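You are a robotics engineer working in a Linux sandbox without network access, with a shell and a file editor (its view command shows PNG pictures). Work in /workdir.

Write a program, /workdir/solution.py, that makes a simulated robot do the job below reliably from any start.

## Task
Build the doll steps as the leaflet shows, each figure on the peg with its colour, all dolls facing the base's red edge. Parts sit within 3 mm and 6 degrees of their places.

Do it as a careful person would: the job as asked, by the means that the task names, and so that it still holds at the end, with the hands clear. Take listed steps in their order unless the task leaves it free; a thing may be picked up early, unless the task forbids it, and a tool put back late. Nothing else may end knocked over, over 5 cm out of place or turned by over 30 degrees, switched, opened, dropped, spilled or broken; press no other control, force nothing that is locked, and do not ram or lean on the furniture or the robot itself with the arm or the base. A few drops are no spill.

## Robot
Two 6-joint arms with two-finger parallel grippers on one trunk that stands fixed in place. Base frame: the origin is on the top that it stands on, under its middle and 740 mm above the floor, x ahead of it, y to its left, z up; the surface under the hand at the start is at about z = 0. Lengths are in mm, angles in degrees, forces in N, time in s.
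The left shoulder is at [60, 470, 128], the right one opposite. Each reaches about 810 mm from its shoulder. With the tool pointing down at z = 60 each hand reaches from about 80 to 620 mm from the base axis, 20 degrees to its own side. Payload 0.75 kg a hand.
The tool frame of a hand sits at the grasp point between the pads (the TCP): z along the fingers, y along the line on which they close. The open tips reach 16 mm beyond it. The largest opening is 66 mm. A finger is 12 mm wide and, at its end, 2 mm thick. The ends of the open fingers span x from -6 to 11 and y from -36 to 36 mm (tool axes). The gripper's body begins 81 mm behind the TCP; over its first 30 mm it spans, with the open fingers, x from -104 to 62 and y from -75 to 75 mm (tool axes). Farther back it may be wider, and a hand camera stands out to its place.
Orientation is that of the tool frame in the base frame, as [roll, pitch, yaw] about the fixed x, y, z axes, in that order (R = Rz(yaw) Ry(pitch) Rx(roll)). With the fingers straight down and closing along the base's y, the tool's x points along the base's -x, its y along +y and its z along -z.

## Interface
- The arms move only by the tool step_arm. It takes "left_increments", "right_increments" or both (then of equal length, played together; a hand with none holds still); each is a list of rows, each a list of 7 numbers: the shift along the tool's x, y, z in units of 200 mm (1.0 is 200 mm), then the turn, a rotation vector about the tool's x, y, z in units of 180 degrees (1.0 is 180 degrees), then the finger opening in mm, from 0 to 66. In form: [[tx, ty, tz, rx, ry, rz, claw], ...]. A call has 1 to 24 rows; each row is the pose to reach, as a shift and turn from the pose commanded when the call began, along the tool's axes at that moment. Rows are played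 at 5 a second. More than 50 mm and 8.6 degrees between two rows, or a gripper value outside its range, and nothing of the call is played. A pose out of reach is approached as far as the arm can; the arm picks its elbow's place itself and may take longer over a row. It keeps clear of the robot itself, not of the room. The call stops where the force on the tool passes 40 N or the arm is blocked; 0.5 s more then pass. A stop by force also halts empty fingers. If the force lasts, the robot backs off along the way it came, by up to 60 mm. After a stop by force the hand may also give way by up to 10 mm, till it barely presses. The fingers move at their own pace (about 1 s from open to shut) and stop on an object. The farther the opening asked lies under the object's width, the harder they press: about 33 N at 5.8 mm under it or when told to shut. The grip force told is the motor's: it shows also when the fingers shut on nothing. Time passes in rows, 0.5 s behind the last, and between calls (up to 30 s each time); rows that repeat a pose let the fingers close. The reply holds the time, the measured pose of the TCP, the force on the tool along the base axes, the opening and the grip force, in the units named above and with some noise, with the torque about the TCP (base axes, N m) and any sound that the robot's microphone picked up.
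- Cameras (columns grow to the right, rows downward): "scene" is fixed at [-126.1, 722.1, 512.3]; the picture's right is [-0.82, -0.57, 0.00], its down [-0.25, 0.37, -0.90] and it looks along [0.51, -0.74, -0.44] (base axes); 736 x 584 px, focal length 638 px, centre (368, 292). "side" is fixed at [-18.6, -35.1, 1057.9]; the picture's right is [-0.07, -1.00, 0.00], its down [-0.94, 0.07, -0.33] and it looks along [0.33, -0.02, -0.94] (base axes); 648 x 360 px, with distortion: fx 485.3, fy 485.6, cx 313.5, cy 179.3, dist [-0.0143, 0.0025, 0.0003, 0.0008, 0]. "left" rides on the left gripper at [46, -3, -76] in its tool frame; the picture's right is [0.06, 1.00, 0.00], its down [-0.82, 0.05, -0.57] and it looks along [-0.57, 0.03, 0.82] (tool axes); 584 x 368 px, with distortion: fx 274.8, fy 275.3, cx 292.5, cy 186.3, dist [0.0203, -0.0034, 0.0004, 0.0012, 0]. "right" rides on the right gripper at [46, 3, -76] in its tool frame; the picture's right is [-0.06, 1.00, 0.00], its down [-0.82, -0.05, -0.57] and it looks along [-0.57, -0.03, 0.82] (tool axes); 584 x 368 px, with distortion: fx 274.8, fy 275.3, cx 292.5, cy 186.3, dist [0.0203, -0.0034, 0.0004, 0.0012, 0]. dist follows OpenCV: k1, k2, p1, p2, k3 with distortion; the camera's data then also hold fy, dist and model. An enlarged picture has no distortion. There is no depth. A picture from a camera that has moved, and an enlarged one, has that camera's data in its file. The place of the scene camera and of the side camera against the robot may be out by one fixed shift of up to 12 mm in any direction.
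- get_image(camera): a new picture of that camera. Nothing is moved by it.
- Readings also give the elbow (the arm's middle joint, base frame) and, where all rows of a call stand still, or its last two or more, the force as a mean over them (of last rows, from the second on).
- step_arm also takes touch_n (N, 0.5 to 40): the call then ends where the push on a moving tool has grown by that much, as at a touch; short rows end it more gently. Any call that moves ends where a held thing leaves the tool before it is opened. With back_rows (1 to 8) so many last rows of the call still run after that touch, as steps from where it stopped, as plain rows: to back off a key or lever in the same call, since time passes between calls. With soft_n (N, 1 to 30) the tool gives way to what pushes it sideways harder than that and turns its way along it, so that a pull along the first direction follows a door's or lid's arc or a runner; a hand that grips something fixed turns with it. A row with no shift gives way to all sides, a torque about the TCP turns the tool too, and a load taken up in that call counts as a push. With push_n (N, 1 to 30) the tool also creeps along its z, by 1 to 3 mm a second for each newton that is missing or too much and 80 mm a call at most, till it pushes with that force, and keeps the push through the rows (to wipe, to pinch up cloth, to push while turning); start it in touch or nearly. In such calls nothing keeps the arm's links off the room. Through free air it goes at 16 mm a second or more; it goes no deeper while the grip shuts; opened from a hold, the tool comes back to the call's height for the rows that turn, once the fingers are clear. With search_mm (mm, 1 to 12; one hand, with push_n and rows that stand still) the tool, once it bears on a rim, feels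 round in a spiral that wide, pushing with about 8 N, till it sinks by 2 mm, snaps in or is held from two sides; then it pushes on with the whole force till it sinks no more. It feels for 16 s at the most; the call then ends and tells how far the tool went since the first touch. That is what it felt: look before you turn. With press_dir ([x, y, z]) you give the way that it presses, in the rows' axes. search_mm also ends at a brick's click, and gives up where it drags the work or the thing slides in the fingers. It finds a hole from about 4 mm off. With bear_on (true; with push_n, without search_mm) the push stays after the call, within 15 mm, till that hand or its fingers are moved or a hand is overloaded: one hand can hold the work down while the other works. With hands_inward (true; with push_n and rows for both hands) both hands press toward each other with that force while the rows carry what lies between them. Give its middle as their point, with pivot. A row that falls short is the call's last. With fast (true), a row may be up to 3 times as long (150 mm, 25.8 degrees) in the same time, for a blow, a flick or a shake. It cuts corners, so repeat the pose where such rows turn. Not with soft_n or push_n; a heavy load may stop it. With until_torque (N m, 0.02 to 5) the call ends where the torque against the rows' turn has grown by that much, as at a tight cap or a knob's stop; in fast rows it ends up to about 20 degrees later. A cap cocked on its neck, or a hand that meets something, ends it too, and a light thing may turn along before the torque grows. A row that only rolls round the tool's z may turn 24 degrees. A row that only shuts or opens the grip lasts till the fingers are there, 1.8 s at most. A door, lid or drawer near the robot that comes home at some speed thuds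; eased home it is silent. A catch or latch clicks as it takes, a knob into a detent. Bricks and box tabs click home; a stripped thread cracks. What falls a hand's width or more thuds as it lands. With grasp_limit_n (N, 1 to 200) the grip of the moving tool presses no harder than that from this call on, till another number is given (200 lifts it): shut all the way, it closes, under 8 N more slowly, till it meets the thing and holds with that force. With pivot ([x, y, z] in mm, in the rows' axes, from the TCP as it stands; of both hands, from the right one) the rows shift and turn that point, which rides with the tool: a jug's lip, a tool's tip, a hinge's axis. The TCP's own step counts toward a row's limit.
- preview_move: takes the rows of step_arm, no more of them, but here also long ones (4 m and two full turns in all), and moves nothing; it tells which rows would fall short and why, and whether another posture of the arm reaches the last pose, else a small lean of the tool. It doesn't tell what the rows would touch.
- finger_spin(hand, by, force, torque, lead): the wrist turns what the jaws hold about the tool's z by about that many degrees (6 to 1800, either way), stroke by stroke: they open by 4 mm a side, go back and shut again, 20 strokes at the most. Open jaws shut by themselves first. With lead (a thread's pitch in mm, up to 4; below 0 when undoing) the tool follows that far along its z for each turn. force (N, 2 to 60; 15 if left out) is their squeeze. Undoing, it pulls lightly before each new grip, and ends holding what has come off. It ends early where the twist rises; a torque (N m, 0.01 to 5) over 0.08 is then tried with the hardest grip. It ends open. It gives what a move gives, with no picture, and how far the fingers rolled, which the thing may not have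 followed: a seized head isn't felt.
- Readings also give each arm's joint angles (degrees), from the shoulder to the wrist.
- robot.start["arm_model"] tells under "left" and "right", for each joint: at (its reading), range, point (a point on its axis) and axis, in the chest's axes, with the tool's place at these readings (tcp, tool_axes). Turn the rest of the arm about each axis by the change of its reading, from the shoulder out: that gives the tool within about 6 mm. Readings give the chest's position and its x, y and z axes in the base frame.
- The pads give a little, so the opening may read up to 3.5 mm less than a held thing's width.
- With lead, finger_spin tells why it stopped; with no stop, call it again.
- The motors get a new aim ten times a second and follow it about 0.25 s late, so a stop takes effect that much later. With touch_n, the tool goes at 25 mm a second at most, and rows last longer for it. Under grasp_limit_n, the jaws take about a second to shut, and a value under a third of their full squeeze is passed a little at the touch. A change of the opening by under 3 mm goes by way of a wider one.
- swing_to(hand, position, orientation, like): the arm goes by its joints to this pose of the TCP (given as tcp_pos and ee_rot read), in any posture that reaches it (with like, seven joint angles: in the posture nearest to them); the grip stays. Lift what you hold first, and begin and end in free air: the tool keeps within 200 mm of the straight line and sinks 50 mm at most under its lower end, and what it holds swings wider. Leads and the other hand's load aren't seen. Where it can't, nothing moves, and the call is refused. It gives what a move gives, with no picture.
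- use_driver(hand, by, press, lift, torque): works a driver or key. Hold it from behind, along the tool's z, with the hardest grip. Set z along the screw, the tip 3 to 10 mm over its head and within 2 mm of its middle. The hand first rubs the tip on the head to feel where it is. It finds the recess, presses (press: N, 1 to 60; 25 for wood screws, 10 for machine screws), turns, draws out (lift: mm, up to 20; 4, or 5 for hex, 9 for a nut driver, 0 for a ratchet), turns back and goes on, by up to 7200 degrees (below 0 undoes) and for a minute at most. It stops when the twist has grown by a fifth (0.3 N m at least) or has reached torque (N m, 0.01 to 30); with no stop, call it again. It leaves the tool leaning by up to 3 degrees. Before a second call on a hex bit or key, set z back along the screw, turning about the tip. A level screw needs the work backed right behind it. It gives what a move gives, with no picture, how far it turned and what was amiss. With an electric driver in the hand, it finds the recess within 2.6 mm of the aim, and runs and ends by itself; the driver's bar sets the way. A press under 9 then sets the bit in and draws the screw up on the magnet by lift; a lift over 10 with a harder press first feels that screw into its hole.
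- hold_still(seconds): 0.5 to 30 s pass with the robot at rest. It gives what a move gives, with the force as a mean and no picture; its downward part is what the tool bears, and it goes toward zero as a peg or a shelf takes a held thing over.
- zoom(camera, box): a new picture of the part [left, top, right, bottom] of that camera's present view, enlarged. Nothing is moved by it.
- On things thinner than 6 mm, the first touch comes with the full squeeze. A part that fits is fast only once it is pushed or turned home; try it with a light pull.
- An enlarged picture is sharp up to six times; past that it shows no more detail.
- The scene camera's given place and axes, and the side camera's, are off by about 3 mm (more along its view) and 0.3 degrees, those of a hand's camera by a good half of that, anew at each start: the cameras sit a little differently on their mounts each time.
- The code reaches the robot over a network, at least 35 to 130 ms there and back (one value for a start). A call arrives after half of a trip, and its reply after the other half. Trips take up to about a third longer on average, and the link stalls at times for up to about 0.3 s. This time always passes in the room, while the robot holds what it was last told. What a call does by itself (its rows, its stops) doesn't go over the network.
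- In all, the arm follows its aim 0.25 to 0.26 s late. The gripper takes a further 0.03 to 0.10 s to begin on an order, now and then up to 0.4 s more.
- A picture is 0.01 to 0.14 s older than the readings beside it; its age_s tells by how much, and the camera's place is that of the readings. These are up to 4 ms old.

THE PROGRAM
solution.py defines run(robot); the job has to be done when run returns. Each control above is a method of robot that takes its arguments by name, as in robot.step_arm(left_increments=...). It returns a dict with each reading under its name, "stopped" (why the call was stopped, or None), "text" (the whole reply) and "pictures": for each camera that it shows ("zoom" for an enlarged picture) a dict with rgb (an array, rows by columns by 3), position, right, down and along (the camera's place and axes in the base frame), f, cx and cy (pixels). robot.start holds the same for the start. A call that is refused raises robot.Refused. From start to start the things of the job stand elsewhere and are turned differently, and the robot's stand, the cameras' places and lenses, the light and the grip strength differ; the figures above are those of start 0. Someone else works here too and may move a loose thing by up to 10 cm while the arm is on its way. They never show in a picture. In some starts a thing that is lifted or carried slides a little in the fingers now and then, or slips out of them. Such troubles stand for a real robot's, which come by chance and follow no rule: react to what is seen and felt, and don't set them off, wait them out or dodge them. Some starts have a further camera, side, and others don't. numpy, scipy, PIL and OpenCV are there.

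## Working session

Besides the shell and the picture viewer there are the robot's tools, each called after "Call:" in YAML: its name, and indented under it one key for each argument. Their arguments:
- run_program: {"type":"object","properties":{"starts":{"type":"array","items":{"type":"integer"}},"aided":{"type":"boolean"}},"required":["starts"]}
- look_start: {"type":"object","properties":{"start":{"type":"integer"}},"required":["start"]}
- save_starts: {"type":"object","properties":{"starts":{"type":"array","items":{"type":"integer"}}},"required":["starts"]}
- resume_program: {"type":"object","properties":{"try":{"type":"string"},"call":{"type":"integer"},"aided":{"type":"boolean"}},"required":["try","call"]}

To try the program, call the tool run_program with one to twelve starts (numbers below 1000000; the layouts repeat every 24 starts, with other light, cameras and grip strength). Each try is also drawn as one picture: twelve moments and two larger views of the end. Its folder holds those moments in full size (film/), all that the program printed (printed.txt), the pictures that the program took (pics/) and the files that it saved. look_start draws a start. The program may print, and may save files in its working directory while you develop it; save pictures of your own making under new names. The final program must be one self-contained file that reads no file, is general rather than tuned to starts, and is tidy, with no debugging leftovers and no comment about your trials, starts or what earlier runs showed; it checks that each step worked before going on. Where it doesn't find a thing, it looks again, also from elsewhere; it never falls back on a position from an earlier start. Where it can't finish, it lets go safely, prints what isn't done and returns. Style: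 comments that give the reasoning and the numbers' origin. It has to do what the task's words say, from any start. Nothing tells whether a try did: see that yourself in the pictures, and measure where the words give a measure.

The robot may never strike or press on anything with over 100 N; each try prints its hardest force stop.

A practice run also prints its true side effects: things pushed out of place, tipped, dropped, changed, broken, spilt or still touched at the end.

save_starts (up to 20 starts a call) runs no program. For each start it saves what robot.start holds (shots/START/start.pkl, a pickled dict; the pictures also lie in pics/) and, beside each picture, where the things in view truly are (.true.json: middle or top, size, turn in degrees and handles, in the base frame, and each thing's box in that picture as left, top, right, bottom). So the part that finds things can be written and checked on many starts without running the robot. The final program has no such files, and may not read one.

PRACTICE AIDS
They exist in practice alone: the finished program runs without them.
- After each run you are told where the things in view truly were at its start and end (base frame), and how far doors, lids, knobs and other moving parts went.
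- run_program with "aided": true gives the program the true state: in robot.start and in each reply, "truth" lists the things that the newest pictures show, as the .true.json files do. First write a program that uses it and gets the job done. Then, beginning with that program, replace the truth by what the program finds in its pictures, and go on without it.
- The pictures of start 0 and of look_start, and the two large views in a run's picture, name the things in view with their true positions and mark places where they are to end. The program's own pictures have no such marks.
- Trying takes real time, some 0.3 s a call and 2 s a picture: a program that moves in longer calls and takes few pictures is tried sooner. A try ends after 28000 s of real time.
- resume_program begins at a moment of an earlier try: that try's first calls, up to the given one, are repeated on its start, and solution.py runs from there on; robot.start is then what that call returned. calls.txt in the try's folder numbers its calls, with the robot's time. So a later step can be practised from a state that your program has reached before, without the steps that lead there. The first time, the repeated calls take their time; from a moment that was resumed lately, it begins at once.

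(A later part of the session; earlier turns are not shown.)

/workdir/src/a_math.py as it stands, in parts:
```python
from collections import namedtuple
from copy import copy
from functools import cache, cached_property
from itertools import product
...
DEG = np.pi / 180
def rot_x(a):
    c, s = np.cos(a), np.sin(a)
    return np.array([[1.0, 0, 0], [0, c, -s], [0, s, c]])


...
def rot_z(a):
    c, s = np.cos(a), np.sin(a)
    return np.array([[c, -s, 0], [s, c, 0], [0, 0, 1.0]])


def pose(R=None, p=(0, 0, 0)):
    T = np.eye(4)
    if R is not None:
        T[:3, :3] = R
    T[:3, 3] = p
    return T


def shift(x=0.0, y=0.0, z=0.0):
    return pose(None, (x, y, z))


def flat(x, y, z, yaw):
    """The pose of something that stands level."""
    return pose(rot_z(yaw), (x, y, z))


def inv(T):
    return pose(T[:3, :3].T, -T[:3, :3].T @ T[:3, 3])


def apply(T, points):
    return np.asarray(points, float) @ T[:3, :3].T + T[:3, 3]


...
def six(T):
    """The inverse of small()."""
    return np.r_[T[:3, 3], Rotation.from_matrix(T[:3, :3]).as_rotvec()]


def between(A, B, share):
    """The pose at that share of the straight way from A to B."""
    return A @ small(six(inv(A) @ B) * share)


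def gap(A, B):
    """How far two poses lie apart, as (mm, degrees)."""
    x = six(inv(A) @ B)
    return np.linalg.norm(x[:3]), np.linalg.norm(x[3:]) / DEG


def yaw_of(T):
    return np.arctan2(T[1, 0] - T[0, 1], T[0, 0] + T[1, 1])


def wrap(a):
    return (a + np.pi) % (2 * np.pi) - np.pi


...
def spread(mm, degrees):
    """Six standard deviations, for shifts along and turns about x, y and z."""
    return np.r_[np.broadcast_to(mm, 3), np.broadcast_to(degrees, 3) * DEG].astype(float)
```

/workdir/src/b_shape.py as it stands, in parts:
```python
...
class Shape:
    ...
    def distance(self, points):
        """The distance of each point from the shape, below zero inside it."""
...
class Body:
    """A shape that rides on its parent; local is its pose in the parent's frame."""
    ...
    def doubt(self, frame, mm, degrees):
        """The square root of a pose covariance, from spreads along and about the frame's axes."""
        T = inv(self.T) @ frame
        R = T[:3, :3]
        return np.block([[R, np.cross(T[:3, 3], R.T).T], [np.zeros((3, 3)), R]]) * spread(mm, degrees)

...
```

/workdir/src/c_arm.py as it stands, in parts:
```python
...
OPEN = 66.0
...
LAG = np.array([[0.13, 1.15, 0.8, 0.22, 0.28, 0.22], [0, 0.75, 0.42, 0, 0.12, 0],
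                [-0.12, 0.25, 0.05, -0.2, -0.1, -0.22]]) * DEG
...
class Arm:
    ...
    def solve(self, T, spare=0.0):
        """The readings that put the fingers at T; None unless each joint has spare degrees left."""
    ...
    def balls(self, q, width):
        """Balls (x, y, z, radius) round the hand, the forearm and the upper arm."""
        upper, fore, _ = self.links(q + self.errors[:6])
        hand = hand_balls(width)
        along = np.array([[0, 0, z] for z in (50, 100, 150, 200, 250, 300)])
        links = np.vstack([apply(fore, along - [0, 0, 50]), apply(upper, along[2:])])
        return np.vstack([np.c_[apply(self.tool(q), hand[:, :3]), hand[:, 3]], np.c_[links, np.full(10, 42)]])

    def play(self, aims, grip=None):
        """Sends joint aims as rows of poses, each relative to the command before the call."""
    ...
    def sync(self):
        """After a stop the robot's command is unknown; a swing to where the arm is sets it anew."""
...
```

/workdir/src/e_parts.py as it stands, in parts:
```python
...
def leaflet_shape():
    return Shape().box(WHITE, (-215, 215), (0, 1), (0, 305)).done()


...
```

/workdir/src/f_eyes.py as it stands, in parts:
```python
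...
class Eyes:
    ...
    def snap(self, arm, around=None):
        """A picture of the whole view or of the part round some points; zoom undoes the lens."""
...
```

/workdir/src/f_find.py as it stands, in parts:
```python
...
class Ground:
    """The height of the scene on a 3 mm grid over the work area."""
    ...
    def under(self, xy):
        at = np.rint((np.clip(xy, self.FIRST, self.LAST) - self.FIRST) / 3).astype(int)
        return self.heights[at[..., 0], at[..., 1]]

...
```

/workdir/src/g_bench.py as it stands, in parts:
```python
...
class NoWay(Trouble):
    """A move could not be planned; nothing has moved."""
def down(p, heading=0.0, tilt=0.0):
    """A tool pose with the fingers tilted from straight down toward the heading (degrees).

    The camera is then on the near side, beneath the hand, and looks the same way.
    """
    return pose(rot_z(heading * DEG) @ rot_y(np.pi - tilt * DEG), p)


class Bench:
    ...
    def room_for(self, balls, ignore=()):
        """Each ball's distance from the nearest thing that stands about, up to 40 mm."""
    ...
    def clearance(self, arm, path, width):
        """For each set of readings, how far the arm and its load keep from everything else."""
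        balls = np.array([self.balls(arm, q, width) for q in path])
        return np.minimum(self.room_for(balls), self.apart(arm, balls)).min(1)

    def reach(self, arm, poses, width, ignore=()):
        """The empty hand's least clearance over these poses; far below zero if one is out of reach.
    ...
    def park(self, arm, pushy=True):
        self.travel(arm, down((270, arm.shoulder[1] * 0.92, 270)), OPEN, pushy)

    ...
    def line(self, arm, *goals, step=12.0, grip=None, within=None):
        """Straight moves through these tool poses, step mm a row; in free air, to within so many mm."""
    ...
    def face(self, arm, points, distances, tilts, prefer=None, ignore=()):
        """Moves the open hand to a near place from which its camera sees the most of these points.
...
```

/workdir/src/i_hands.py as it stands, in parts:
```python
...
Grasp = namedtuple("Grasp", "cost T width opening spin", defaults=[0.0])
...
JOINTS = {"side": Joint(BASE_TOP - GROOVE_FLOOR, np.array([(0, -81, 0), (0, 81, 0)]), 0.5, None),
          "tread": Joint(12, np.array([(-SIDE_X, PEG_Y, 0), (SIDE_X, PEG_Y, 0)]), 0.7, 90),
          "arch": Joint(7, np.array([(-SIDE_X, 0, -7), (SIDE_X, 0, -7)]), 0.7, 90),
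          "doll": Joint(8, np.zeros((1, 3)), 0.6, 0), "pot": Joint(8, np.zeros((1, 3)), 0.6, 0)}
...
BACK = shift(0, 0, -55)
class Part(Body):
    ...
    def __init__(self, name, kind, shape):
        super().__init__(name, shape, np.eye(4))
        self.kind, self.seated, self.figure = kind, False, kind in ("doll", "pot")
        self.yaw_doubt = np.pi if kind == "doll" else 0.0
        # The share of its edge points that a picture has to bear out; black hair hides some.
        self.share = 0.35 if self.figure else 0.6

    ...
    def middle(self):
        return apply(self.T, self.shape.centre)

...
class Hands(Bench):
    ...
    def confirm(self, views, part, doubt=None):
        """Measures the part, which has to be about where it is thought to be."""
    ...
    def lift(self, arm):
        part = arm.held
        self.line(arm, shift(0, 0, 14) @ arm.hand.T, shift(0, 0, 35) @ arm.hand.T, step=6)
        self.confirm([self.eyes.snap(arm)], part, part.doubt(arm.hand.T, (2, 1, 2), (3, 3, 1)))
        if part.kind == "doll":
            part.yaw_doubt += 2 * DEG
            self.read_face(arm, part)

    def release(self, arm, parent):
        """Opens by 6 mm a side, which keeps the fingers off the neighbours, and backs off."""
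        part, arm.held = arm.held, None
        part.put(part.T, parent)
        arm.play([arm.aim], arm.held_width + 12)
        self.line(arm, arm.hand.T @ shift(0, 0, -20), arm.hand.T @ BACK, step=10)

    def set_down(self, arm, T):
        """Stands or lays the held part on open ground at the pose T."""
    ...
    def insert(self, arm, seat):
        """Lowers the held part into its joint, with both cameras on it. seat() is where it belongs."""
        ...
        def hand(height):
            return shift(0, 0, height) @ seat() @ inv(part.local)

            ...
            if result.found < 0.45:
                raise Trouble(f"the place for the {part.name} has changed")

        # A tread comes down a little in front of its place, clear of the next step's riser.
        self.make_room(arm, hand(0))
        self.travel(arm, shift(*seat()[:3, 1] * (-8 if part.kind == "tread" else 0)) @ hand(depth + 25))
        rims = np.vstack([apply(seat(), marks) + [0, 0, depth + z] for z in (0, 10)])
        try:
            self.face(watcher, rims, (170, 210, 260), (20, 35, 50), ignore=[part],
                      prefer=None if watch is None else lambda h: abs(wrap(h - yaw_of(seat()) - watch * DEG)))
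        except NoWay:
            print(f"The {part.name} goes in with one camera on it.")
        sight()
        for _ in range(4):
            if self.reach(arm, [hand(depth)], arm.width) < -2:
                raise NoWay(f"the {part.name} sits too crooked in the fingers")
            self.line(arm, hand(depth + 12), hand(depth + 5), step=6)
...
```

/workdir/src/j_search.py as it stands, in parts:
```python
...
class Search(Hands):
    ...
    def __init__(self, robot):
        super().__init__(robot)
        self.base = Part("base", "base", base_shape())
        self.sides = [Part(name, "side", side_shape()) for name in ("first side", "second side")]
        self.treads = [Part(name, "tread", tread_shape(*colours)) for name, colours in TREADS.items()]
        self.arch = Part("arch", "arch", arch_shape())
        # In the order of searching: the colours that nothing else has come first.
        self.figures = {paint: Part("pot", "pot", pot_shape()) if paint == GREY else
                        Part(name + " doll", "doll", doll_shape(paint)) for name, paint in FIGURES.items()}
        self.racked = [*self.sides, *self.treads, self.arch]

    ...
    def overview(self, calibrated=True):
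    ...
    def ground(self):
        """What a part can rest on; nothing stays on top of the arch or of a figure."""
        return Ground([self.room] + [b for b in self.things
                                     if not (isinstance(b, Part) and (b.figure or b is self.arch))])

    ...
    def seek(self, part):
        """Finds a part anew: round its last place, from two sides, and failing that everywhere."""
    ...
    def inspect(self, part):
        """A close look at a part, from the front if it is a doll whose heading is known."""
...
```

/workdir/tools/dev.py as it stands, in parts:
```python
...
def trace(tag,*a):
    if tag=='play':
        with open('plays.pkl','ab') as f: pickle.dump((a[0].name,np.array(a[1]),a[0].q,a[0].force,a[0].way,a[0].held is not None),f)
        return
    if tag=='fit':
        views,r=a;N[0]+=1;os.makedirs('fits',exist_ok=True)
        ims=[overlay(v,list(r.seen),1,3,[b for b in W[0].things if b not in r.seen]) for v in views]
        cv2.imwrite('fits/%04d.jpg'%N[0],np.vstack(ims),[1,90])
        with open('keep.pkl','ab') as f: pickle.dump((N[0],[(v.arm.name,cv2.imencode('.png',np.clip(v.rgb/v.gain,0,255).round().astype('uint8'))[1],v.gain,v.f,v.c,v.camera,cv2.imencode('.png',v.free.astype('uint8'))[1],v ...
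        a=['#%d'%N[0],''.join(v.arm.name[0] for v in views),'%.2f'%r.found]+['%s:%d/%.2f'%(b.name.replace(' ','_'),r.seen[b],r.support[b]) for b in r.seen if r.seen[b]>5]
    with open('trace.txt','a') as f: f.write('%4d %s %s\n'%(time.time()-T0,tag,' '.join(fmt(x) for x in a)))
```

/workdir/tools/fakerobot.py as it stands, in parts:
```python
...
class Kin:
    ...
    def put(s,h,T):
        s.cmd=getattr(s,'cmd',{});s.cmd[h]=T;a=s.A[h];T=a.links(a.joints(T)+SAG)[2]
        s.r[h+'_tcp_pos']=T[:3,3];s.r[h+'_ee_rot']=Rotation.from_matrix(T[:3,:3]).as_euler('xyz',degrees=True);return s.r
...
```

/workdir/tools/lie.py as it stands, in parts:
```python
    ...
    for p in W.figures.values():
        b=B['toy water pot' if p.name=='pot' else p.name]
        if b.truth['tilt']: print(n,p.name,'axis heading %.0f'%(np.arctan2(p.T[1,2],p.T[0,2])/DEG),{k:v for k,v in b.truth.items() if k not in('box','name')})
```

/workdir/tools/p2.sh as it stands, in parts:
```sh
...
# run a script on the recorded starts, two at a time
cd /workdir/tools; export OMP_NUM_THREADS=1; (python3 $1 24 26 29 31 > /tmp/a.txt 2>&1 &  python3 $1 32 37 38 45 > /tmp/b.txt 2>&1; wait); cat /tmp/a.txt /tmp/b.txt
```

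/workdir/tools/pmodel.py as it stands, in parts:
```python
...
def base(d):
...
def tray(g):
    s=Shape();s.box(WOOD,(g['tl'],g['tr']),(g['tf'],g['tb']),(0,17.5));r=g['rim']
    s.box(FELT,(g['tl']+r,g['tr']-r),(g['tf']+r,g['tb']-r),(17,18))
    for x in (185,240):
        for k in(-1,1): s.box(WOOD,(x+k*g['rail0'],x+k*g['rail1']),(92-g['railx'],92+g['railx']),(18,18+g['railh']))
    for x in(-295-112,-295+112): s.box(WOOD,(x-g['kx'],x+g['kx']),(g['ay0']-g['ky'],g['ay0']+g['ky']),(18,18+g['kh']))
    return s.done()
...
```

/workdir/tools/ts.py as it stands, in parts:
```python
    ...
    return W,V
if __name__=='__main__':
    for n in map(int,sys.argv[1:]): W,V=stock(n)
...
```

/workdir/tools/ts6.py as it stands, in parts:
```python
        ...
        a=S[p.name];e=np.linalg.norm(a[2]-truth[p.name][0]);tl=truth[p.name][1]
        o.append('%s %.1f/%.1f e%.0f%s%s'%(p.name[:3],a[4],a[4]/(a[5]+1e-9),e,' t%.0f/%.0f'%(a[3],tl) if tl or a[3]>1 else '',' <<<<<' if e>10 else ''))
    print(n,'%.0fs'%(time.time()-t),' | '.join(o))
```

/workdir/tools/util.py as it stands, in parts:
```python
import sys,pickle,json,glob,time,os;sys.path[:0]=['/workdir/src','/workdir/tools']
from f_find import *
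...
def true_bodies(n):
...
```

```bash
cd /workdir; cat > src/k_plan.py <<'E'
from j_search import *


def grasps(part):
    """The ways to hold a part as it now lies. Widths are those that the shut fingers read."""
    if part.figure and part.upright:
        # A doll is taken by its head, the pot by its belly; at 25 degrees the camera sees the face.
        for turn, tilt in product(range(-180, 180, 15), (25, 33, 17, 42, 8)):
            if part.kind == "doll":
                yield Grasp(abs(turn) / 60 + abs(tilt - 25) / 10, down((0, 0, HEAD_Z), 90 + turn, tilt), 19, 37)
            else:
                yield Grasp(abs(tilt - 25) / 10, down((0, 0, 23), 90, tilt), 32, 48, turn * DEG)
    elif part.figure:
        # From above, with the fingertips. Fingers that point to its foot can stand it up.
        height, width = (31, 21) if part.kind == "doll" else (19, 32)
        spin = np.arctan2(-part.T[2, 0], part.T[2, 1]) + np.pi
        for aside, tilt, roll, short, extra in product(
                (0, -15, 15), (52, 44, 62, 90, 115, 130), (0, np.pi), (6, 9, 12), (18, 11)):
            T = down((0, 0, height), 90, tilt) @ flat(0, 0, -short, roll)
            yield Grasp(abs(aside) / 10 + abs(tilt - 52) / 20 + roll / 3 + short / 6 - extra / 10, T, width,
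                        width + extra + 2, spin + aside * DEG)
    elif part.kind == "tread":
        # Across its middle. Rolled a little, the palm keeps off the arch in the next rack.
        for x, heading, tilt, roll in product((0, -25, 25), (0, 180), (20, 28, 12, 38), (0, -5, 5, -9, 9)):
            T = down((x, 0, 11), heading, tilt) @ pose(rot_x(roll * DEG))
            yield Grasp(abs(x) / 25 + heading / 180 + abs(tilt - 20) / 10 + abs(roll) / 10, T, 51, OPEN)
    elif part.upright:
        # Flat between the pads, over the centre of mass.
        (y, z), across, width = ((15, 55), 90, 8) if part.kind == "side" else ((0, 94), 0, 7)
        for along, flip, tilt in product((0, 15), (0, 180), (22, 30, 12, 40)):
            T = down((0, y + along, z + 2 * along * (part.kind == "side")), across + flip, tilt)
            if part.kind == "side" or not along:
                yield Grasp(along / 15 + flip / 180 + abs(tilt - 22) / 10, T, width, width + 17)
    else:
        # A fallen side is taken across its highest step, and the fallen arch across a leg.
        side = part.kind == "side"
        heading = np.arctan2(-part.T[2, 1], -part.T[2, 0]) / DEG
        for point, tilt, roll, short in product([(0, 54, 92)] if side else [(-110, 0, 34), (110, 0, 34)],
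                                                (55, 45, 65), (0, np.pi), (10, 12, 14)):
            T = down(point, 90 * round(heading / 90), tilt) @ flat(0, 0, -short, roll)
            yield Grasp(abs(tilt - 55) / 20 + roll / 3 + short / 6, T, *((53, OPEN) if side else (17, 36)))


class Planner(Search):
    """Choosing a grasp and the place to go with it."""

    # Half the base's diagonal, 158 mm, fits between the racks only round this point of the tray.
    HUB = shift(0, -15, TRAY_TOP)

    def site(self):
        """Where the steps are built. Turned by 30 degrees, their front looks at the right shoulder, and
        the left arm lays the treads along their length. Both arms reach best on the robot's middle line."""
        x, y, z = (self.tray.T @ self.HUB)[:3, 3]
        return self.base.T if self.base.seated else flat(x, y - np.clip(y, -12, 12), z, -30 * DEG)

    def base_path(self):
        """The base's way to its site in steps of 12 mm or 5 degrees: to the hub, round, and on."""
        hub, site = (self.tray.T @ self.HUB)[:3, 3], self.site()
        yaw = yaw_of(self.base.T)
        turn = wrap(yaw_of(site) - yaw)
        stops = [np.r_[self.base.T[:2, 3], hub[2], yaw], np.r_[site[:3, 3], yaw + turn]]
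        if abs(turn) > 12 * DEG:
            stops[1:1] = [np.r_[hub, yaw], np.r_[hub, yaw + turn]]
        path = stops[:1]
        for a, b in zip(stops, stops[1:]):
            path += list(np.linspace(a, b, int(np.linalg.norm((b - a) / [12, 12, 12, 5 * DEG]) + 1.8))[1:])
        return [flat(*p) for p in path]

    def in_the_way(self, points):
        """Whether figures at these points would be swept by the base, or not stand in front of the steps."""
        points = np.c_[points[:, :2], np.full(len(points), TRAY_TOP + 10)]
        swept = np.min([self.base.shape.distance(apply(inv(T), points)) for T in self.base_path()], 0)
        return (swept < 50) | (apply(inv(self.site()), points)[:, 1] > -140)

    def spots(self, figure):
        """Up to twelve free and level places for a figure, the best first, each with its cost."""
        xy = np.array(list(product(range(130, 541, 15), range(-560, 0, 15))), float)
        ring = 22 * np.array([(np.cos(a), np.sin(a)) for a in np.arange(16) * np.pi / 8])
        heights = Ground([self.room, self.tray]).under(xy[:, None] + np.vstack([ring, ring / 2, [0, 0]]))
        z = np.where(heights[:, 0] > TRAY_TOP / 2, TRAY_TOP, 0)
        column = np.stack([np.c_[xy, z + height, np.full(len(z), 30)] for height in (15, 50)], 1)
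        free = self.room_for(column, (self.room, self.tray, figure)).min(1) + 30
        # At 330 mm from its shoulder, the right hand can come from nearly all sides.
        cost = abs(np.linalg.norm(xy - self.right.shoulder[:2], axis=1) - 330) / 70 + (70 - free) / 12
        good = (abs(heights - z[:, None]).max(1) < 1.5) & (free > 34) & ~self.in_the_way(xy + 0)
        good &= ~self.in_the_way(xy + [10, 10]) & (xy[:, 0] > 190) | good & (xy[:, 1] > -330)
        chosen = []
        for i in np.flatnonzero(good)[np.argsort(cost[good])]:
            if len(chosen) < 12 and all(np.linalg.norm(xy[i] - p[:2]) > 50 for _, p in chosen):
                chosen.append((cost[i], np.r_[xy[i], z[i]]))
        return chosen

    def fits(self, arm, part, T, width, ignore=()):
        """The hand's clearance when it brings the part to, or takes it from, the tool pose T."""
        return self.reach(arm, [T, T @ BACK, shift(0, 0, 38) @ T], width, [part, *ignore])

    def stopovers(self, part):
        """Where a part can be put down on the way to its joint, as groups of poses, the best first."""
        if not part.figure:
            rack = self.tray.T @ shift(*RACKS[part.name])
            return [[rack]] if part.parent is not self.tray or gap(rack, part.T)[0] > 10 else []
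        handy, upright, lying = [], [], []
        for cost, p in self.spots(part):
            away = np.arctan2(*(p - self.right.shoulder)[1::-1])
            for turn in range(-180, 180, 30):
                T = flat(*p, away + (turn - 90) * DEG)
                # Handy: the right hand can take it from the front, as it has to for the peg.
                front = down((0, 0, HEAD_Z if part.kind == "doll" else 23), 90, 25)
                ready = self.fits(self.right, part, T @ front, 50) > (8 if part.kind == "doll" else 2)
                (handy if ready else upright).append((cost + abs(turn) / 90, T))
                # One that cannot be stood up from here is laid with its head toward the right arm.
                if not part.upright and part.parent is self.tray and abs(turn) <= 60:
                    R = rot_z(away + np.pi + turn * DEG - np.arctan2(part.T[1, 2], part.T[0, 2])) @ part.T[:3, :3]
                    lowest = np.min((part.shape.points - part.shape.centre) @ R[2])
                    lying.append((cost + abs(turn) / 90, pose(R, p - [0, 0, lowest] - R @ part.shape.centre)))
        return [[T for _, T in sorted(group, key=lambda c: c[0])] for group in (handy, upright, lying)]

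    def can_seat(self, arm, part, hold, width, seat):
        """A doll has to show its face to the camera, and a figure is held near the upright."""
        if part.figure and (arm is not self.right or hold[2, 2] > -np.cos(44 * DEG) or hold[1, 1] > np.sin(50 * DEG)
                            or hold[1, 1] < -np.sin(50 * DEG) or hold[0, 1] > 0):
            return False
        return self.fits(arm, part, seat @ hold, width + 12) > 0.5

    def options(self, part, ignore=()):
        """The grasps that an arm can reach now, the best first."""
        found = []
        for grasp, arm in product(grasps(part), self.arms):
            room = self.fits(arm, part, part.T @ flat(0, 0, 0, grasp.spin) @ grasp.T, grasp.opening, ignore)
            if room > 0.3:
                usual = self.left if part.kind in ("tread", "arch") else self.right
                found.append((grasp.cost + max(6 - room, 0) / 3 + 2 * (arm is not usual), arm, grasp))
        return [(arm, grasp) for _, arm, grasp in sorted(found, key=lambda o: o[0])]

    def plans(self, part, seat, ignore=()):
        """Each arm and grasp with which the part can go on: straight to the seat, else to a stopover."""
        options = self.options(part, ignore)
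        if seat is not None:
            yield from (o for o in options if self.can_seat(o[0], part, o[1].T, o[1].width, seat))
        for group in self.stopovers(part) if options else ():
            for arm, grasp in options[:60]:
                spin = flat(0, 0, 0, grasp.spin)
                if any(self.fits(arm, part, (T if T[2, 2] > 0.99 else T @ spin) @ grasp.T, grasp.width + 12) > 1.5
                       for T in group):
                    yield arm, grasp

    def base_stroke(self):
        """The arm, the grasp on a groove's outer wall, and the poses of the longest drag along the path."""
        path, best = self.base_path(), (1, None)
        for arm, x, y, heading, tilt in product(self.arms[::-1], (-122.5, 122.5), (0, -30, 30, -60, 60), (-90, 90), (25, 10)):
            T, steps = down((x, y, BASE_TOP + 9), heading, tilt), 0
            while steps < len(path) and self.reach(
                    arm, [path[max(steps - 1, 0)] @ T, path[steps] @ T, path[steps] @ T @ BACK], 15, [self.base]) > 2:
                steps += 1
            if steps > best[0]:
                best = (steps, (arm, Grasp(0, T, 11, 15), path[:steps]))
            if steps == len(path):
                break
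        if best[1] is None:
            raise NoWay("no hand reaches the base")
        return best[1]
E
cat > src/l_job.py <<'E'
from k_plan import *


class Job(Planner):
    """The leaflet's steps, each checked, and what to do when one fails."""

    def __init__(self, robot):
        super().__init__(robot)
        self.robot, self.pending = robot, set()
        # For each part in the leaflet's order: what carries it, and its place on that.
        self.places = {side: (self.base, shift(x, 0, GROOVE_FLOOR)) for side, x in zip(self.sides, (-SIDE_X, SIDE_X))}
        for tread, y, top in zip(self.treads, STEP_YS, STEP_TOPS):
            self.places[tread] = (self.base, shift(0, y, top))
        self.places[self.arch] = (self.treads[-1], shift(0, ARCH_Y, TREAD_TOP))
        for tread in self.treads[::-1]:
            for paint, x in reversed(TREADS[tread.name][1].items()):
                self.places[self.figures[paint]] = (tread, shift(x, PEG_Y, TREAD_TOP))

    def seat(self, part):
        carrier, place = self.places[part]
        # A tread goes by the pegs of the two sides, which have some play in their grooves.
        return (between(*(s.T for s in self.sides), 0.5) if part.kind == "tread" else carrier.T) @ place

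    def check(self, part):
        """Notes and tells whether the part, as last measured, is home: to 2 mm and 3.5 degrees."""
        off = inv(self.seat(part)) @ part.T
        marks = JOINTS[part.kind].marks
        turned = part.kind != "pot" and abs(yaw_of(off)) + max(part.yaw_doubt - 2 * DEG, 0) > 3.5 * DEG
        TRACE("check", part.name, six(off) / spread(1, 1), part.yaw_doubt / DEG)
        part.seated = np.linalg.norm(apply(off, marks) - marks, axis=1).max() < 2 and off[2, 2] > 0.997 and not turned
        if part.seated:
            part.put(part.T, self.places[part][0])
        return part.seated

    def mount(self, arm, seat, carrier):
        """Puts the held part into a joint, lets go, and measures where it has come to rest."""
        part = arm.held
        self.insert(arm, seat)
        self.release(arm, carrier)
        part.put(seat() @ flat(0, 0, 0, yaw_of(inv(seat()) @ part.T) * part.figure), carrier)
        self.confirm([self.eyes.snap(a) for a in self.arms], part, part.doubt(part.T, 2, 0 if part.figure else 2))
        if part.kind == "doll":
            part.yaw_doubt += 2 * DEG
            self.read_face(arm, part)

    def put_aside(self, arm):
        """Takes the held part to the best stopover that the hand can serve as it really holds it."""
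        part = arm.held
        hold = inv(part.local)
        groups = self.stopovers(part)
        if part.figure:
            groups.append([part.taken_from])
        for T in (T for group in groups for T in group):
            if self.fits(arm, part, T @ hold, arm.held_width + 12) > 0.3 or T is part.taken_from:
                try:
                    TRACE("aside", part.name, T[:3, 3], yaw_of(T) / DEG, T[2, 2])
                    if part.figure:
                        return self.set_down(arm, T)
                    return self.mount(arm, lambda: self.tray.T @ shift(*RACKS[part.name]), self.tray)
                except NoWay:
                    if arm.held is None:
                        raise
        raise NoWay(f"no place to put the {part.name} down")

    def take(self, part, seat):
        """Picks the part up by the best plan that the arm can travel to; tells which arm has it."""
        near = [f for f in self.figures.values() if f is not part and f in self.things and not f.seated
                and part.shape.distance(apply(inv(part.T), [f.middle]))[0] < 85]
        # If figures hem the part in, they are moved first; if they are stuck too, they may be brushed.
        for ignore in ((), near):
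            for tries, (arm, grasp) in zip(range(4), self.plans(part, seat, ignore)):
                part.spin(grasp.spin)
                TRACE("take", part.name, arm.name, six(grasp.T) / spread(1, 1), grasp.cost)
                try:
                    part.taken_from = part.T
                    self.pick(arm, part, grasp)
                    self.lift(arm)
                    return arm
                except NoWay as why:
                    TRACE("noway", why)
                    if arm.held:
                        return arm
                    part.spin(-grasp.spin)
            for figure in sorted(near, key=lambda f: np.linalg.norm(f.middle - part.middle)):
                if not ignore and figure not in self.pending and self.options(part, [figure]):
                    self.persist(figure, self.move_aside)
                    return None
        raise NoWay(f"no hand reaches the {part.name}")

    def examine(self, part):
        """Before a figure is taken, its pose has to be known well enough to choose the grasp."""
        if part.figure and not part.upright:
            self.seek(part)
        if part.figure and (part.yaw_doubt > 12 * DEG or not part.upright):
            self.inspect(part)

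    def move_aside(self, figure):
        self.examine(figure)
        arm = self.take(figure, None)
        if arm:
            self.put_aside(arm)
        return arm is not None

    def clear(self, figure):
        if self.in_the_way(figure.middle[None])[0]:
            self.move_aside(figure)
        return not self.in_the_way(figure.middle[None])[0]

    def set_base(self, base):
        """One stroke of sliding the base over the felt, if it is not at its site yet."""
        self.inspect(base)
        mm, degrees = gap(base.T, self.site())
        TRACE("base", base.T[:3, 3], yaw_of(base.T) / DEG)
        base.seated = mm < 8 and degrees < 4
        if base.seated:
            return True
        for figure in self.figures.values():
            if figure in self.things and self.in_the_way(figure.middle[None])[0]:
                self.persist(figure, self.clear)
        arm, grasp, path = self.base_stroke()
        TRACE("stroke", arm.name, len(path), len(self.base_path()), six(grasp.T) / spread(1, 1))
        self.pick(arm, base, grasp)
        for k in range(1, len(path), 4):
            self.line(arm, *(T @ inv(base.local) for T in path[k:k + 4]), step=20)
            self.confirm([self.eyes.snap(arm)], base)
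        self.release(arm, self.tray)
        base.put(flat(*base.T[:2, 3], TRAY_TOP, yaw_of(base.T)), self.tray)
        return False

    def assemble(self, part):
        """One carry of a part toward its place, if it is not there yet."""
        self.examine(part)
        if self.check(part):
            return True
        arm = self.take(part, self.seat(part))
        if arm is None:
            return False
        if part.kind == "pot":
            part.spin(np.arctan2(*-inv(part.local)[:2, 1][::-1]))
        if part.yaw_doubt < 4 * DEG and self.can_seat(arm, part, inv(part.local), arm.held_width, self.seat(part)):
            self.mount(arm, lambda: self.seat(part), self.places[part][0])
            return self.check(part)
        self.put_aside(arm)
        return False

    def let_go(self, arm):
        """Frees a hand after a mishap. What it still holds is put aside, or else lowered where it is."""
        part = arm.held
        arm.take(self.robot.hold_still(seconds=1))
        if part and abs(arm.width - arm.held_width) < 5 and part is not self.base:
            try:
                self.line(arm, shift(0, 0, 20) @ arm.hand.T, step=6)
                return self.put_aside(arm)
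            except Trouble as trouble:
                print(f"While putting it aside: {trouble}.")
        if arm.held:
            self.things.remove(part)
            rest = self.ground().rest(part.shape, part.T[None, :3, :3], part.middle[None, :2])[0]
            self.things.append(part)
            if abs(arm.width - arm.held_width) < 5:
                with suppress(Trouble):
                    self.line(arm, shift(0, 0, min(rest[2] - part.T[2, 3], 0)) @ arm.hand.T, step=5)
            part.put(part.T, self.tray)
            arm.held = None
        arm.play([arm.aim], max(arm.grip, arm.width + 12))
        if self.room_for(arm.balls(arm.q, arm.width)).min() < 25:
            with suppress(NoWay):
                self.line(arm, arm.hand.T @ shift(0, 0, -20), arm.hand.T @ BACK, step=10)

    def persist(self, part, step):
        """Repeats step(part) till it reports success. After a mishap the part is looked for anew."""
        self.pending.add(part)
        astray, mishaps = part not in self.things, 0
        for _ in range(12):
            try:
                if astray:
                    self.seek(part)
                    if part.kind != "doll":
                        self.inspect(part)
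                    astray = False
                if step(part):
                    self.pending.remove(part)
                    return True
            except Trouble as trouble:
                print(f"Trying again, as {trouble}.")
                TRACE("TROUBLE", part.name, trouble)
                astray, mishaps = True, mishaps + 1
                for arm in self.arms:
                    with suppress(Trouble):
                        self.let_go(arm)
                if mishaps == 5:
                    break
        self.pending.remove(part)
        return False

    def review(self, part):
        self.inspect(part)
        return self.check(part) or self.assemble(part)

    def build(self):
        for arm in self.arms:
            arm.sync()
        self.take_stock()
        for figure in self.figures.values():
            self.persist(figure, lambda figure: True)
        if not self.persist(self.base, self.set_base):
            return
        for part in self.places:
            # Figures stand each for itself; all else carries what follows.
            if not self.persist(part, self.assemble) and part.kind in ("side", "tread"):
                return
        # A later move may have brushed a figure, so each is looked at once more.
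        for figure in self.figures.values():
            self.persist(figure, self.review)


def run(robot):
    job = Job(robot)
    TRACE("job", job)
    try:
        job.build()
    except Trouble as trouble:
        print(f"Giving up, as {trouble}.")
    for arm in job.arms:
        with suppress(Trouble):
            if arm.held:
                job.let_go(arm)
            job.park(arm)
    missing = [part.name for part in job.places if not part.seated]
    print("Not in place: " + ", ".join(missing) + "." if missing else "The doll steps are built.")
E
python3 - <<'E'
def sub(p,a,b,n=1):
    s=open('/workdir/'+p).read();assert a in s,(p,a);open('/workdir/'+p,'w').write(s.replace(a,b,n))
sub('src/a_math.py',"from copy import copy\n","from contextlib import suppress\nfrom copy import copy\n")
sub('src/i_hands.py',"        self.yaw_doubt = np.pi if kind == \"doll\" else 0.0\n","        self.yaw_doubt, self.taken_from = np.pi * (kind == \"doll\"), None\n")
sub('tools/dev.py',"    if tag=='play':","    if tag=='job': W[0]=a[0];return\n    if tag=='play':")
E
cat > tools/dry2.py <<'E'
"whole job on a kinematic stand-in with perfect sight: dry2.py starts..."
import os;os.environ["OMP_NUM_THREADS"]="1"
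from util import *
from fakerobot import Kin
import c_arm,l_job,j_search,i_hands,g_bench,k_plan
from l_job import *
c_arm.LAG[:]=c_arm.LAG[1].copy()
LOG=[]
for m in(l_job,j_search,i_hands,g_bench,k_plan): m.TRACE=lambda *a:LOG.append(a)
class Rb(Kin):
    class Refused(Exception): pass
    def hold_still(s,seconds): return s.r
class R:
    found=1
    def shows(s,*a): return True
class Dry(Job):
    def take_stock(s):
        n=s.n;tray,B=true_bodies(n);s.tray.local=tray.T;s.things=[s.tray];rng=np.random.default_rng(n)
        S=sorted([B['side1'],B['side2']],key=lambda b:-b.T[1,3]);B['first side'],B['second side']=S;B['pot']=B['toy water pot'];G=Ground([s.room,s.tray])
        for p in [s.base,*s.racked,*s.figures.values()]:
            b=B[p.name];p.put(b.T,s.tray);t=getattr(b,'truth',None)
            if t and t['tilt']:
                Rm=rot_z(rng.uniform(0,6.3))@rot_x(t['tilt']*DEG);p.put(pose(Rm,G.rest(p.shape,Rm[None],np.array([t['centre'][:2]]))[0]),s.tray)
            s.things.append(p)
        s.things.append(Body('leaflet',leaflet_shape(),shift(-200,212,0)@pose(rot_x(-33*DEG)),s.tray));s.overview(False)
    def measure(s,*a): return R()
    def read_face(s,arm,d): d.yaw_doubt=1.5*DEG*(d.kind=='doll')
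    def find(s,parts,*a): s.things+=parts
    def pick(s,a,p,g): s.robot.want=g.width;Job.pick(s,a,p,g)
if __name__=='__main__':
  for n in map(int,sys.argv[1:]):
    LOG.clear();rb=Rb(n);t=time.time();j=Dry(rb);j.n=n;j.build()
    for a in j.arms: j.park(a)
    o=[]
    for a in LOG:
        if a[0]=='take': o.append(a[1][:3]+('L' if a[2]=='left' else '')+'%.1f'%a[4])
        if a[0]=='aside': o.append('>(%d,%d%s)'%(*a[2][:2],'' if a[4]>.9 else ' lying'))
        if a[0]=='stroke': o.append('B%s%d/%d'%(a[1][0],a[2],a[3]))
        if a[0] in('TROUBLE','noway'): o.append('!'+str(a[-1]))
    print(n,'%.0fs'%(time.time()-t),'rows',rb.rows,'missing',[p.name for p in j.places if not p.seated],' '.join(o).replace(' >','>'),flush=True)
E
cd tools; timeout 550 python3 dry2.py 0
```

```text
Trying again, as no hand reaches the green tread.
Trying again, as no hand reaches the green tread.
Trying again, as no hand reaches the green tread.
Trying again, as no hand reaches the green tread.
Trying again, as no hand reaches the green tread.
0 12s rows 872 missing ['green tread', 'yellow tread', 'red tread', 'arch', 'black doll', 'pot', 'red doll', 'orange doll', 'green doll', 'purple doll', 'white doll', 'pink doll', 'blue doll', 'yellow doll'] ora2.0>(385,-530) yel0.0>(355,-320) Br16/16 fir0.0 sec0.0 !no hand reaches the green tread !no hand reaches the green tread !no hand reaches the green tread !no hand reaches the green tread !no hand reaches the green tread
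```

```bash
cd /workdir/tools; cat > d1.py <<'E'
from dry2 import *
rb=Rb(0);j=Dry(rb);j.n=0;j.take_stock();p=j.treads[0]
j.base.put(j.site(),j.tray);j.base.seated=True
for s in j.sides: s.put(j.seat(s),j.base)
for tilt in(20,28,12,38):
  for x in(0,25,-25):
    o=[]
    for roll in (0,-5,5,-9,9):
        T=down((x,0,11),0,tilt)@pose(rot_x(roll*DEG));o.append('%.1f/%.1f'%(j.fits(j.left,p,p.T@T,66),j.fits(j.left,p,j.seat(p)@T,63)))
    print(tilt,x,*o)
T=down((0,0,11),0,20)@pose(rot_x(5*DEG));a=j.left
for nm,P in(('pick',p.T@T),('seat',j.seat(p)@T)):
  b=a.balls(a.solve(P),66);r=j.room_for(b,[p]);i=r.argsort()[:4];print(nm,i,r[i],b[i])
E
python3 d1.py
```

```text
Traceback (most recent call last):
  File "/workdir/tools/d1.py", line 2, in <module>
    rb=Rb(0);j=Dry(rb);j.n=0;j.take_stock();p=j.treads[0]
                             ~~~~~~~~~~~~^^
  File "/workdir/tools/dry2.py", line 25, in take_stock
    s.things.append(Body('leaflet',leaflet_shape(),shift(-200,212,0)@pose(rot_x(-33*DEG)),s.tray));s.overview(False)
                                                                                                   ~~~~~~~~~~^^^^^^^
  File "/workdir/src/j_search.py", line 37, in overview
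    self.park(self.other(arm))
    ~~~~~~~~~^^^^^^^^^^^^^^^^^
  File "/workdir/src/g_bench.py", line 114, in park
    self.travel(arm, down((270, arm.shoulder[1] * 0.92, 270)), OPEN, pushy)
    ~~~~~~~~~~~^^^^^^^^^^^^^^^^^^^^^^^^^^^^^^^^^^^^^^^^^^^^^^^^^^^^^^^^^^^^
  File "/workdir/src/g_bench.py", line 145, in travel
    arm.follow([*path, goal], grip)
    ~~~~~~~~~~^^^^^^^^^^^^^^^^^^^^^
  File "/workdir/src/c_arm.py", line 166, in follow
    self.play(aims, grip)
    ~~~~~~~~~^^^^^^^^^^^^
  File "/workdir/src/c_arm.py", line 140, in play
    reply = self.take(self.robot.step_arm(**{self.name + "_increments": rows}))
                      ~~~~~~~~~~~~~~~~~~~^^^^^^^^^^^^^^^^^^^^^^^^^^^^^^^^^^^^^
  File "/workdir/tools/fakerobot.py", line 14, in step_arm
    return s.put(h,s.cmd[h]@small(np.array(rows[-1][:6])*np.repeat([200,np.pi],3)))
                   ^^^^^
AttributeError: 'Rb' object has no attribute 'cmd'
```

```bash
cd /workdir/tools; sed -i 's/j.n=0;j.take_stock()/j.n=0;[a.sync() for a in j.arms];j.take_stock()/' d1.py; python3 d1.py
```

```text
20 0 -5.5/20.1 -0.6/17.5 -13.2/17.5 -2.3/15.5 -19.0/15.5
20 25 -5.7/20.1 -0.6/17.5 -13.4/17.5 -2.3/15.5 -19.2/15.5
20 -25 -5.2/20.1 -0.6/17.5 -13.0/17.5 -2.3/15.5 -18.8/15.5
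28 0 -5.4/19.9 -0.7/17.5 -13.1/17.5 -2.2/15.5 -18.9/15.5
28 25 -5.6/19.9 -0.7/17.5 -13.3/17.5 -2.2/15.5 -19.1/15.5
28 -25 -5.2/12.2 -0.7/17.5 -12.9/9.0 -2.2/15.5 -18.7/8.8
12 0 -5.6/20.7 -0.2/17.9 -13.3/17.9 -2.0/15.8 -19.1/15.8
12 25 -5.8/20.7 -0.2/17.9 -13.5/17.9 -2.0/-100.0 -19.3/15.8
12 -25 -5.4/20.7 -0.2/17.9 -13.1/17.9 -2.0/15.8 -18.9/15.8
38 0 -5.3/13.2 -0.2/17.9 -13.0/7.5 -2.0/16.2 -18.2/3.6
38 25 -5.5/20.1 -0.2/17.9 -13.1/17.9 -2.0/16.2 -18.8/16.2
38 -25 -5.0/3.1 -0.2/9.5 -12.8/-0.6 -2.0/11.1 -18.6/-2.5
pick [39 45  2  1] [-10.21  -9.98  -0.64   1.07] [[479.7  318.73 121.27  17.  ]
 [479.7  345.04 111.69  17.  ]
 [444.1  299.55  18.86   1.5 ]
 [444.1  294.85  20.57   1.5 ]]
seat [2 1 0 5] [17.36 19.07 20.78 21.64] [[315.58 -17.32  56.86   1.5 ]
 [319.65 -19.67  58.57   1.5 ]
 [323.72 -22.02  60.28   1.5 ]
 [313.35 -14.    62.34   2.7 ]]
```

```bash
cd /workdir; cat > tools/sub.py <<'E'
def sub(p,a,b,n=1):
    p='/workdir/'+(p if '/' in p else 'src/'+p);s=open(p).read();assert a in s,(p,a);open(p,'w').write(s.replace(a,b,n))
def cut(p,a,b,new):
    "replace from the text a up to (not including) the text b"
    p='/workdir/'+(p if '/' in p else 'src/'+p);s=open(p).read();i=s.index(a);j=s.index(b,i) if b else len(s);open(p,'w').write(s[:i]+new+s[j:])
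E
cd tools; python3 - <<'E'
from sub import *
sub('k_plan.py',"(0, -5, 5, -9, 9)):\n            T = down((x, 0, 11), heading","(0, -5, 5, -7, 7)):\n            T = down((x, 0, 11 + 0.4 * abs(roll)), heading")
E
cat > p24.sh <<'E'
#!/bin/bash
cd /workdir/tools; export OMP_NUM_THREADS=1; (python3 dry2.py $(seq 0 11) > /tmp/a.txt 2>&1 &  python3 dry2.py $(seq 12 23) > /tmp/b.txt 2>&1; wait); cat /tmp/a.txt /tmp/b.txt | grep -v '^Trying'
E
chmod +x p24.sh; (timeout 550 python3 dry2.py 0 1 >/tmp/a.txt 2>&1 & timeout 550 python3 dry2.py 5 12 > /tmp/b.txt 2>&1; wait); cat /tmp/a.txt /tmp/b.txt | grep -v ^Trying
```

```text
The orange doll goes in with one camera on it.
0 67s rows 3829 missing [] ora2.0>(385,-530) yel0.0>(355,-320) Br16/16 fir0.0 sec0.0 greL0.5 yelL0.0 redL0.0 arcL0.0 bla0.0 pot3.6>(146,-249 lying) pot3.6>(146,-249 lying) pot3.6>(146,-249 lying) pot3.6>(146,-249 lying) pot3.6>(146,-249 lying) pot3.6>(146,-249 lying) pot3.6>(146,-249 lying) pot3.6>(146,-249 lying) pot3.6>(146,-249 lying) pot3.6>(146,-249 lying) pot3.6>(146,-249 lying) pot3.6>(146,-249 lying) red0.2 ora0.0 gre0.7>(385,-530) gre0.0 pur0.0 whi0.0 pin0.0 blu0.0 yel0.0 pot-0.3>(250,-200) pot0.0
The orange doll goes in with one camera on it.
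1 27s rows 2545 missing [] yel1.1>(385,-530) whi0.0>(430,-410) red1.2>(220,-230) bla0.0>(295,-230) Br16/16 fir0.0 sec0.0 greL0.5 yelL0.0 redL0.0 arcL0.0 bla0.0 pot0.0 red0.0 ora0.7>(250,-200) ora0.0 gre0.0 pur0.0 whi0.0 pin0.0 blu0.0 yel0.0
The orange doll goes in with one camera on it.
5 23s rows 2375 missing [] pur1.5>(265,-215) Bl42/42 fir0.0 sec0.0 greL0.5 yelL0.0 redL0.0 arcL0.0 bla0.0 pot0.0 red0.2 ora0.0 gre0.0 pur0.0 whi0.0 pin0.0 blu0.0 yel0.0
12 80s rows 5142 missing ['purple doll'] blu1.2>(385,-530) yel0.8>(265,-230) red0.2>(385,-335) bla1.2>(130,-200) Br29/29 fir0.0 sec0.0 greL0.5 yelL0.0 redL0.0 arcL0.0 bla0.0 pot0.0 red0.0 ora0.2 gre0.0 pur3.4>(541,-346 lying) pur3.4>(541,-346 lying) pur3.4>(541,-346 lying) pur3.4>(541,-346 lying) pur3.4>(541,-346 lying) pur3.4>(541,-346 lying) pur3.4>(541,-346 lying) pur3.4>(541,-346 lying) pur3.4>(541,-346 lying) pur3.4>(541,-346 lying) pur3.4>(541,-346 lying) pur3.4>(541,-346 lying) whi0.0 pin0.2 blu0.0 yel0.0 pur3.4>(541,-346 lying) pur3.4>(541,-346 lying) pur3.4>(541,-346 lying) pur3.4>(541,-346 lying) pur3.4>(541,-346 lying) pur3.4>(541,-346 lying) pur3.4>(541,-346 lying) pur3.4>(541,-346 lying) pur3.4>(541,-346 lying) pur3.4>(541,-346 lying) pur3.4>(541,-346 lying) pur3.4>(541,-346 lying)
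```

```bash
cd /workdir/tools; python3 - <<'E'
from sub import *
sub('k_plan.py',"if not part.upright and part.parent is self.tray and abs(turn) <= 60:","if not part.upright and abs(turn) <= 60:")
sub('k_plan.py',"def in_the_way(self, points):","def in_the_way(self, points, spare=0):")
sub('k_plan.py',"return (swept < 50) | (apply(inv(self.site()), points)[:, 1] > -140)","return (swept < 45 + spare) | (apply(inv(self.site()), points)[:, 1] > -135 - spare)")
cut('k_plan.py',"        good = (abs(heights","        chosen = []","        good = (abs(heights - z[:, None]).max(1) < 1.5) & (free > 34) & ~self.in_the_way(xy, 15)\n")
sub('k_plan.py',"range(-560, 0, 15)","range(-520, 0, 15)")
E
cat > d2.py <<'E'
from dry2 import *
rb=Rb(5);j=Dry(rb);j.n=5
F=Dry.face
def face(s,arm,*a,**k):
    n=len(LOG)
    try: return F(s,arm,*a,**k)
    except NoWay as e:
        print(arm.name,e,LOG[n:],arm.hand.T[:3,3],s.clearance(arm,[arm.q],66));raise
Dry.face=face
j.build()
print([a[1:] for a in LOG if a[0]=='face' and a[1]=='left'])
E
python3 d2.py | sed 's/np.float64//g'
```

```text
left no place for the left arm to look from [] [198.18 123.31 244.72] [40.]
The orange doll goes in with one camera on it.
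[('left', -60, [50, 210, (1.0)]), ('left', -30, [50, 210, (1.0)]), ('left', -15, [50, 210, (1.0)]), ('left', 0, [50, 210, (1.0)]), ('left', -30, [50, 260, (1.0)]), ('left', -45, [50, 210, (1.0)]), ('left', -30, [50, 260, (1.0)]), ('left', -30, [50, 210, (1.0)]), ('left', -30, [50, 260, (1.0)]), ('left', -30, [50, 210, (1.0)]), ('left', -45, [50, 210, (1.0)]), ('left', -45, [35, 260, (1.0)]), ('left', -45, [35, 260, (1.0)]), ('left', -45, [50, 210, (1.0)]), ('left', -60, [50, 210, (1.0)])]
```

```bash
cd /workdir/tools; python3 - <<'E'
from sub import *
sub('i_hands.py',"(170, 210, 260), (20, 35, 50)","(170, 210, 260, 320), (20, 35, 50, 62)")
E
timeout 575 ./p24.sh | sed 's/fir0.0 sec0.0 greL0.5 yelL0.0 redL0.0 arcL0.0/STD/'
```

```text
(no output)
```

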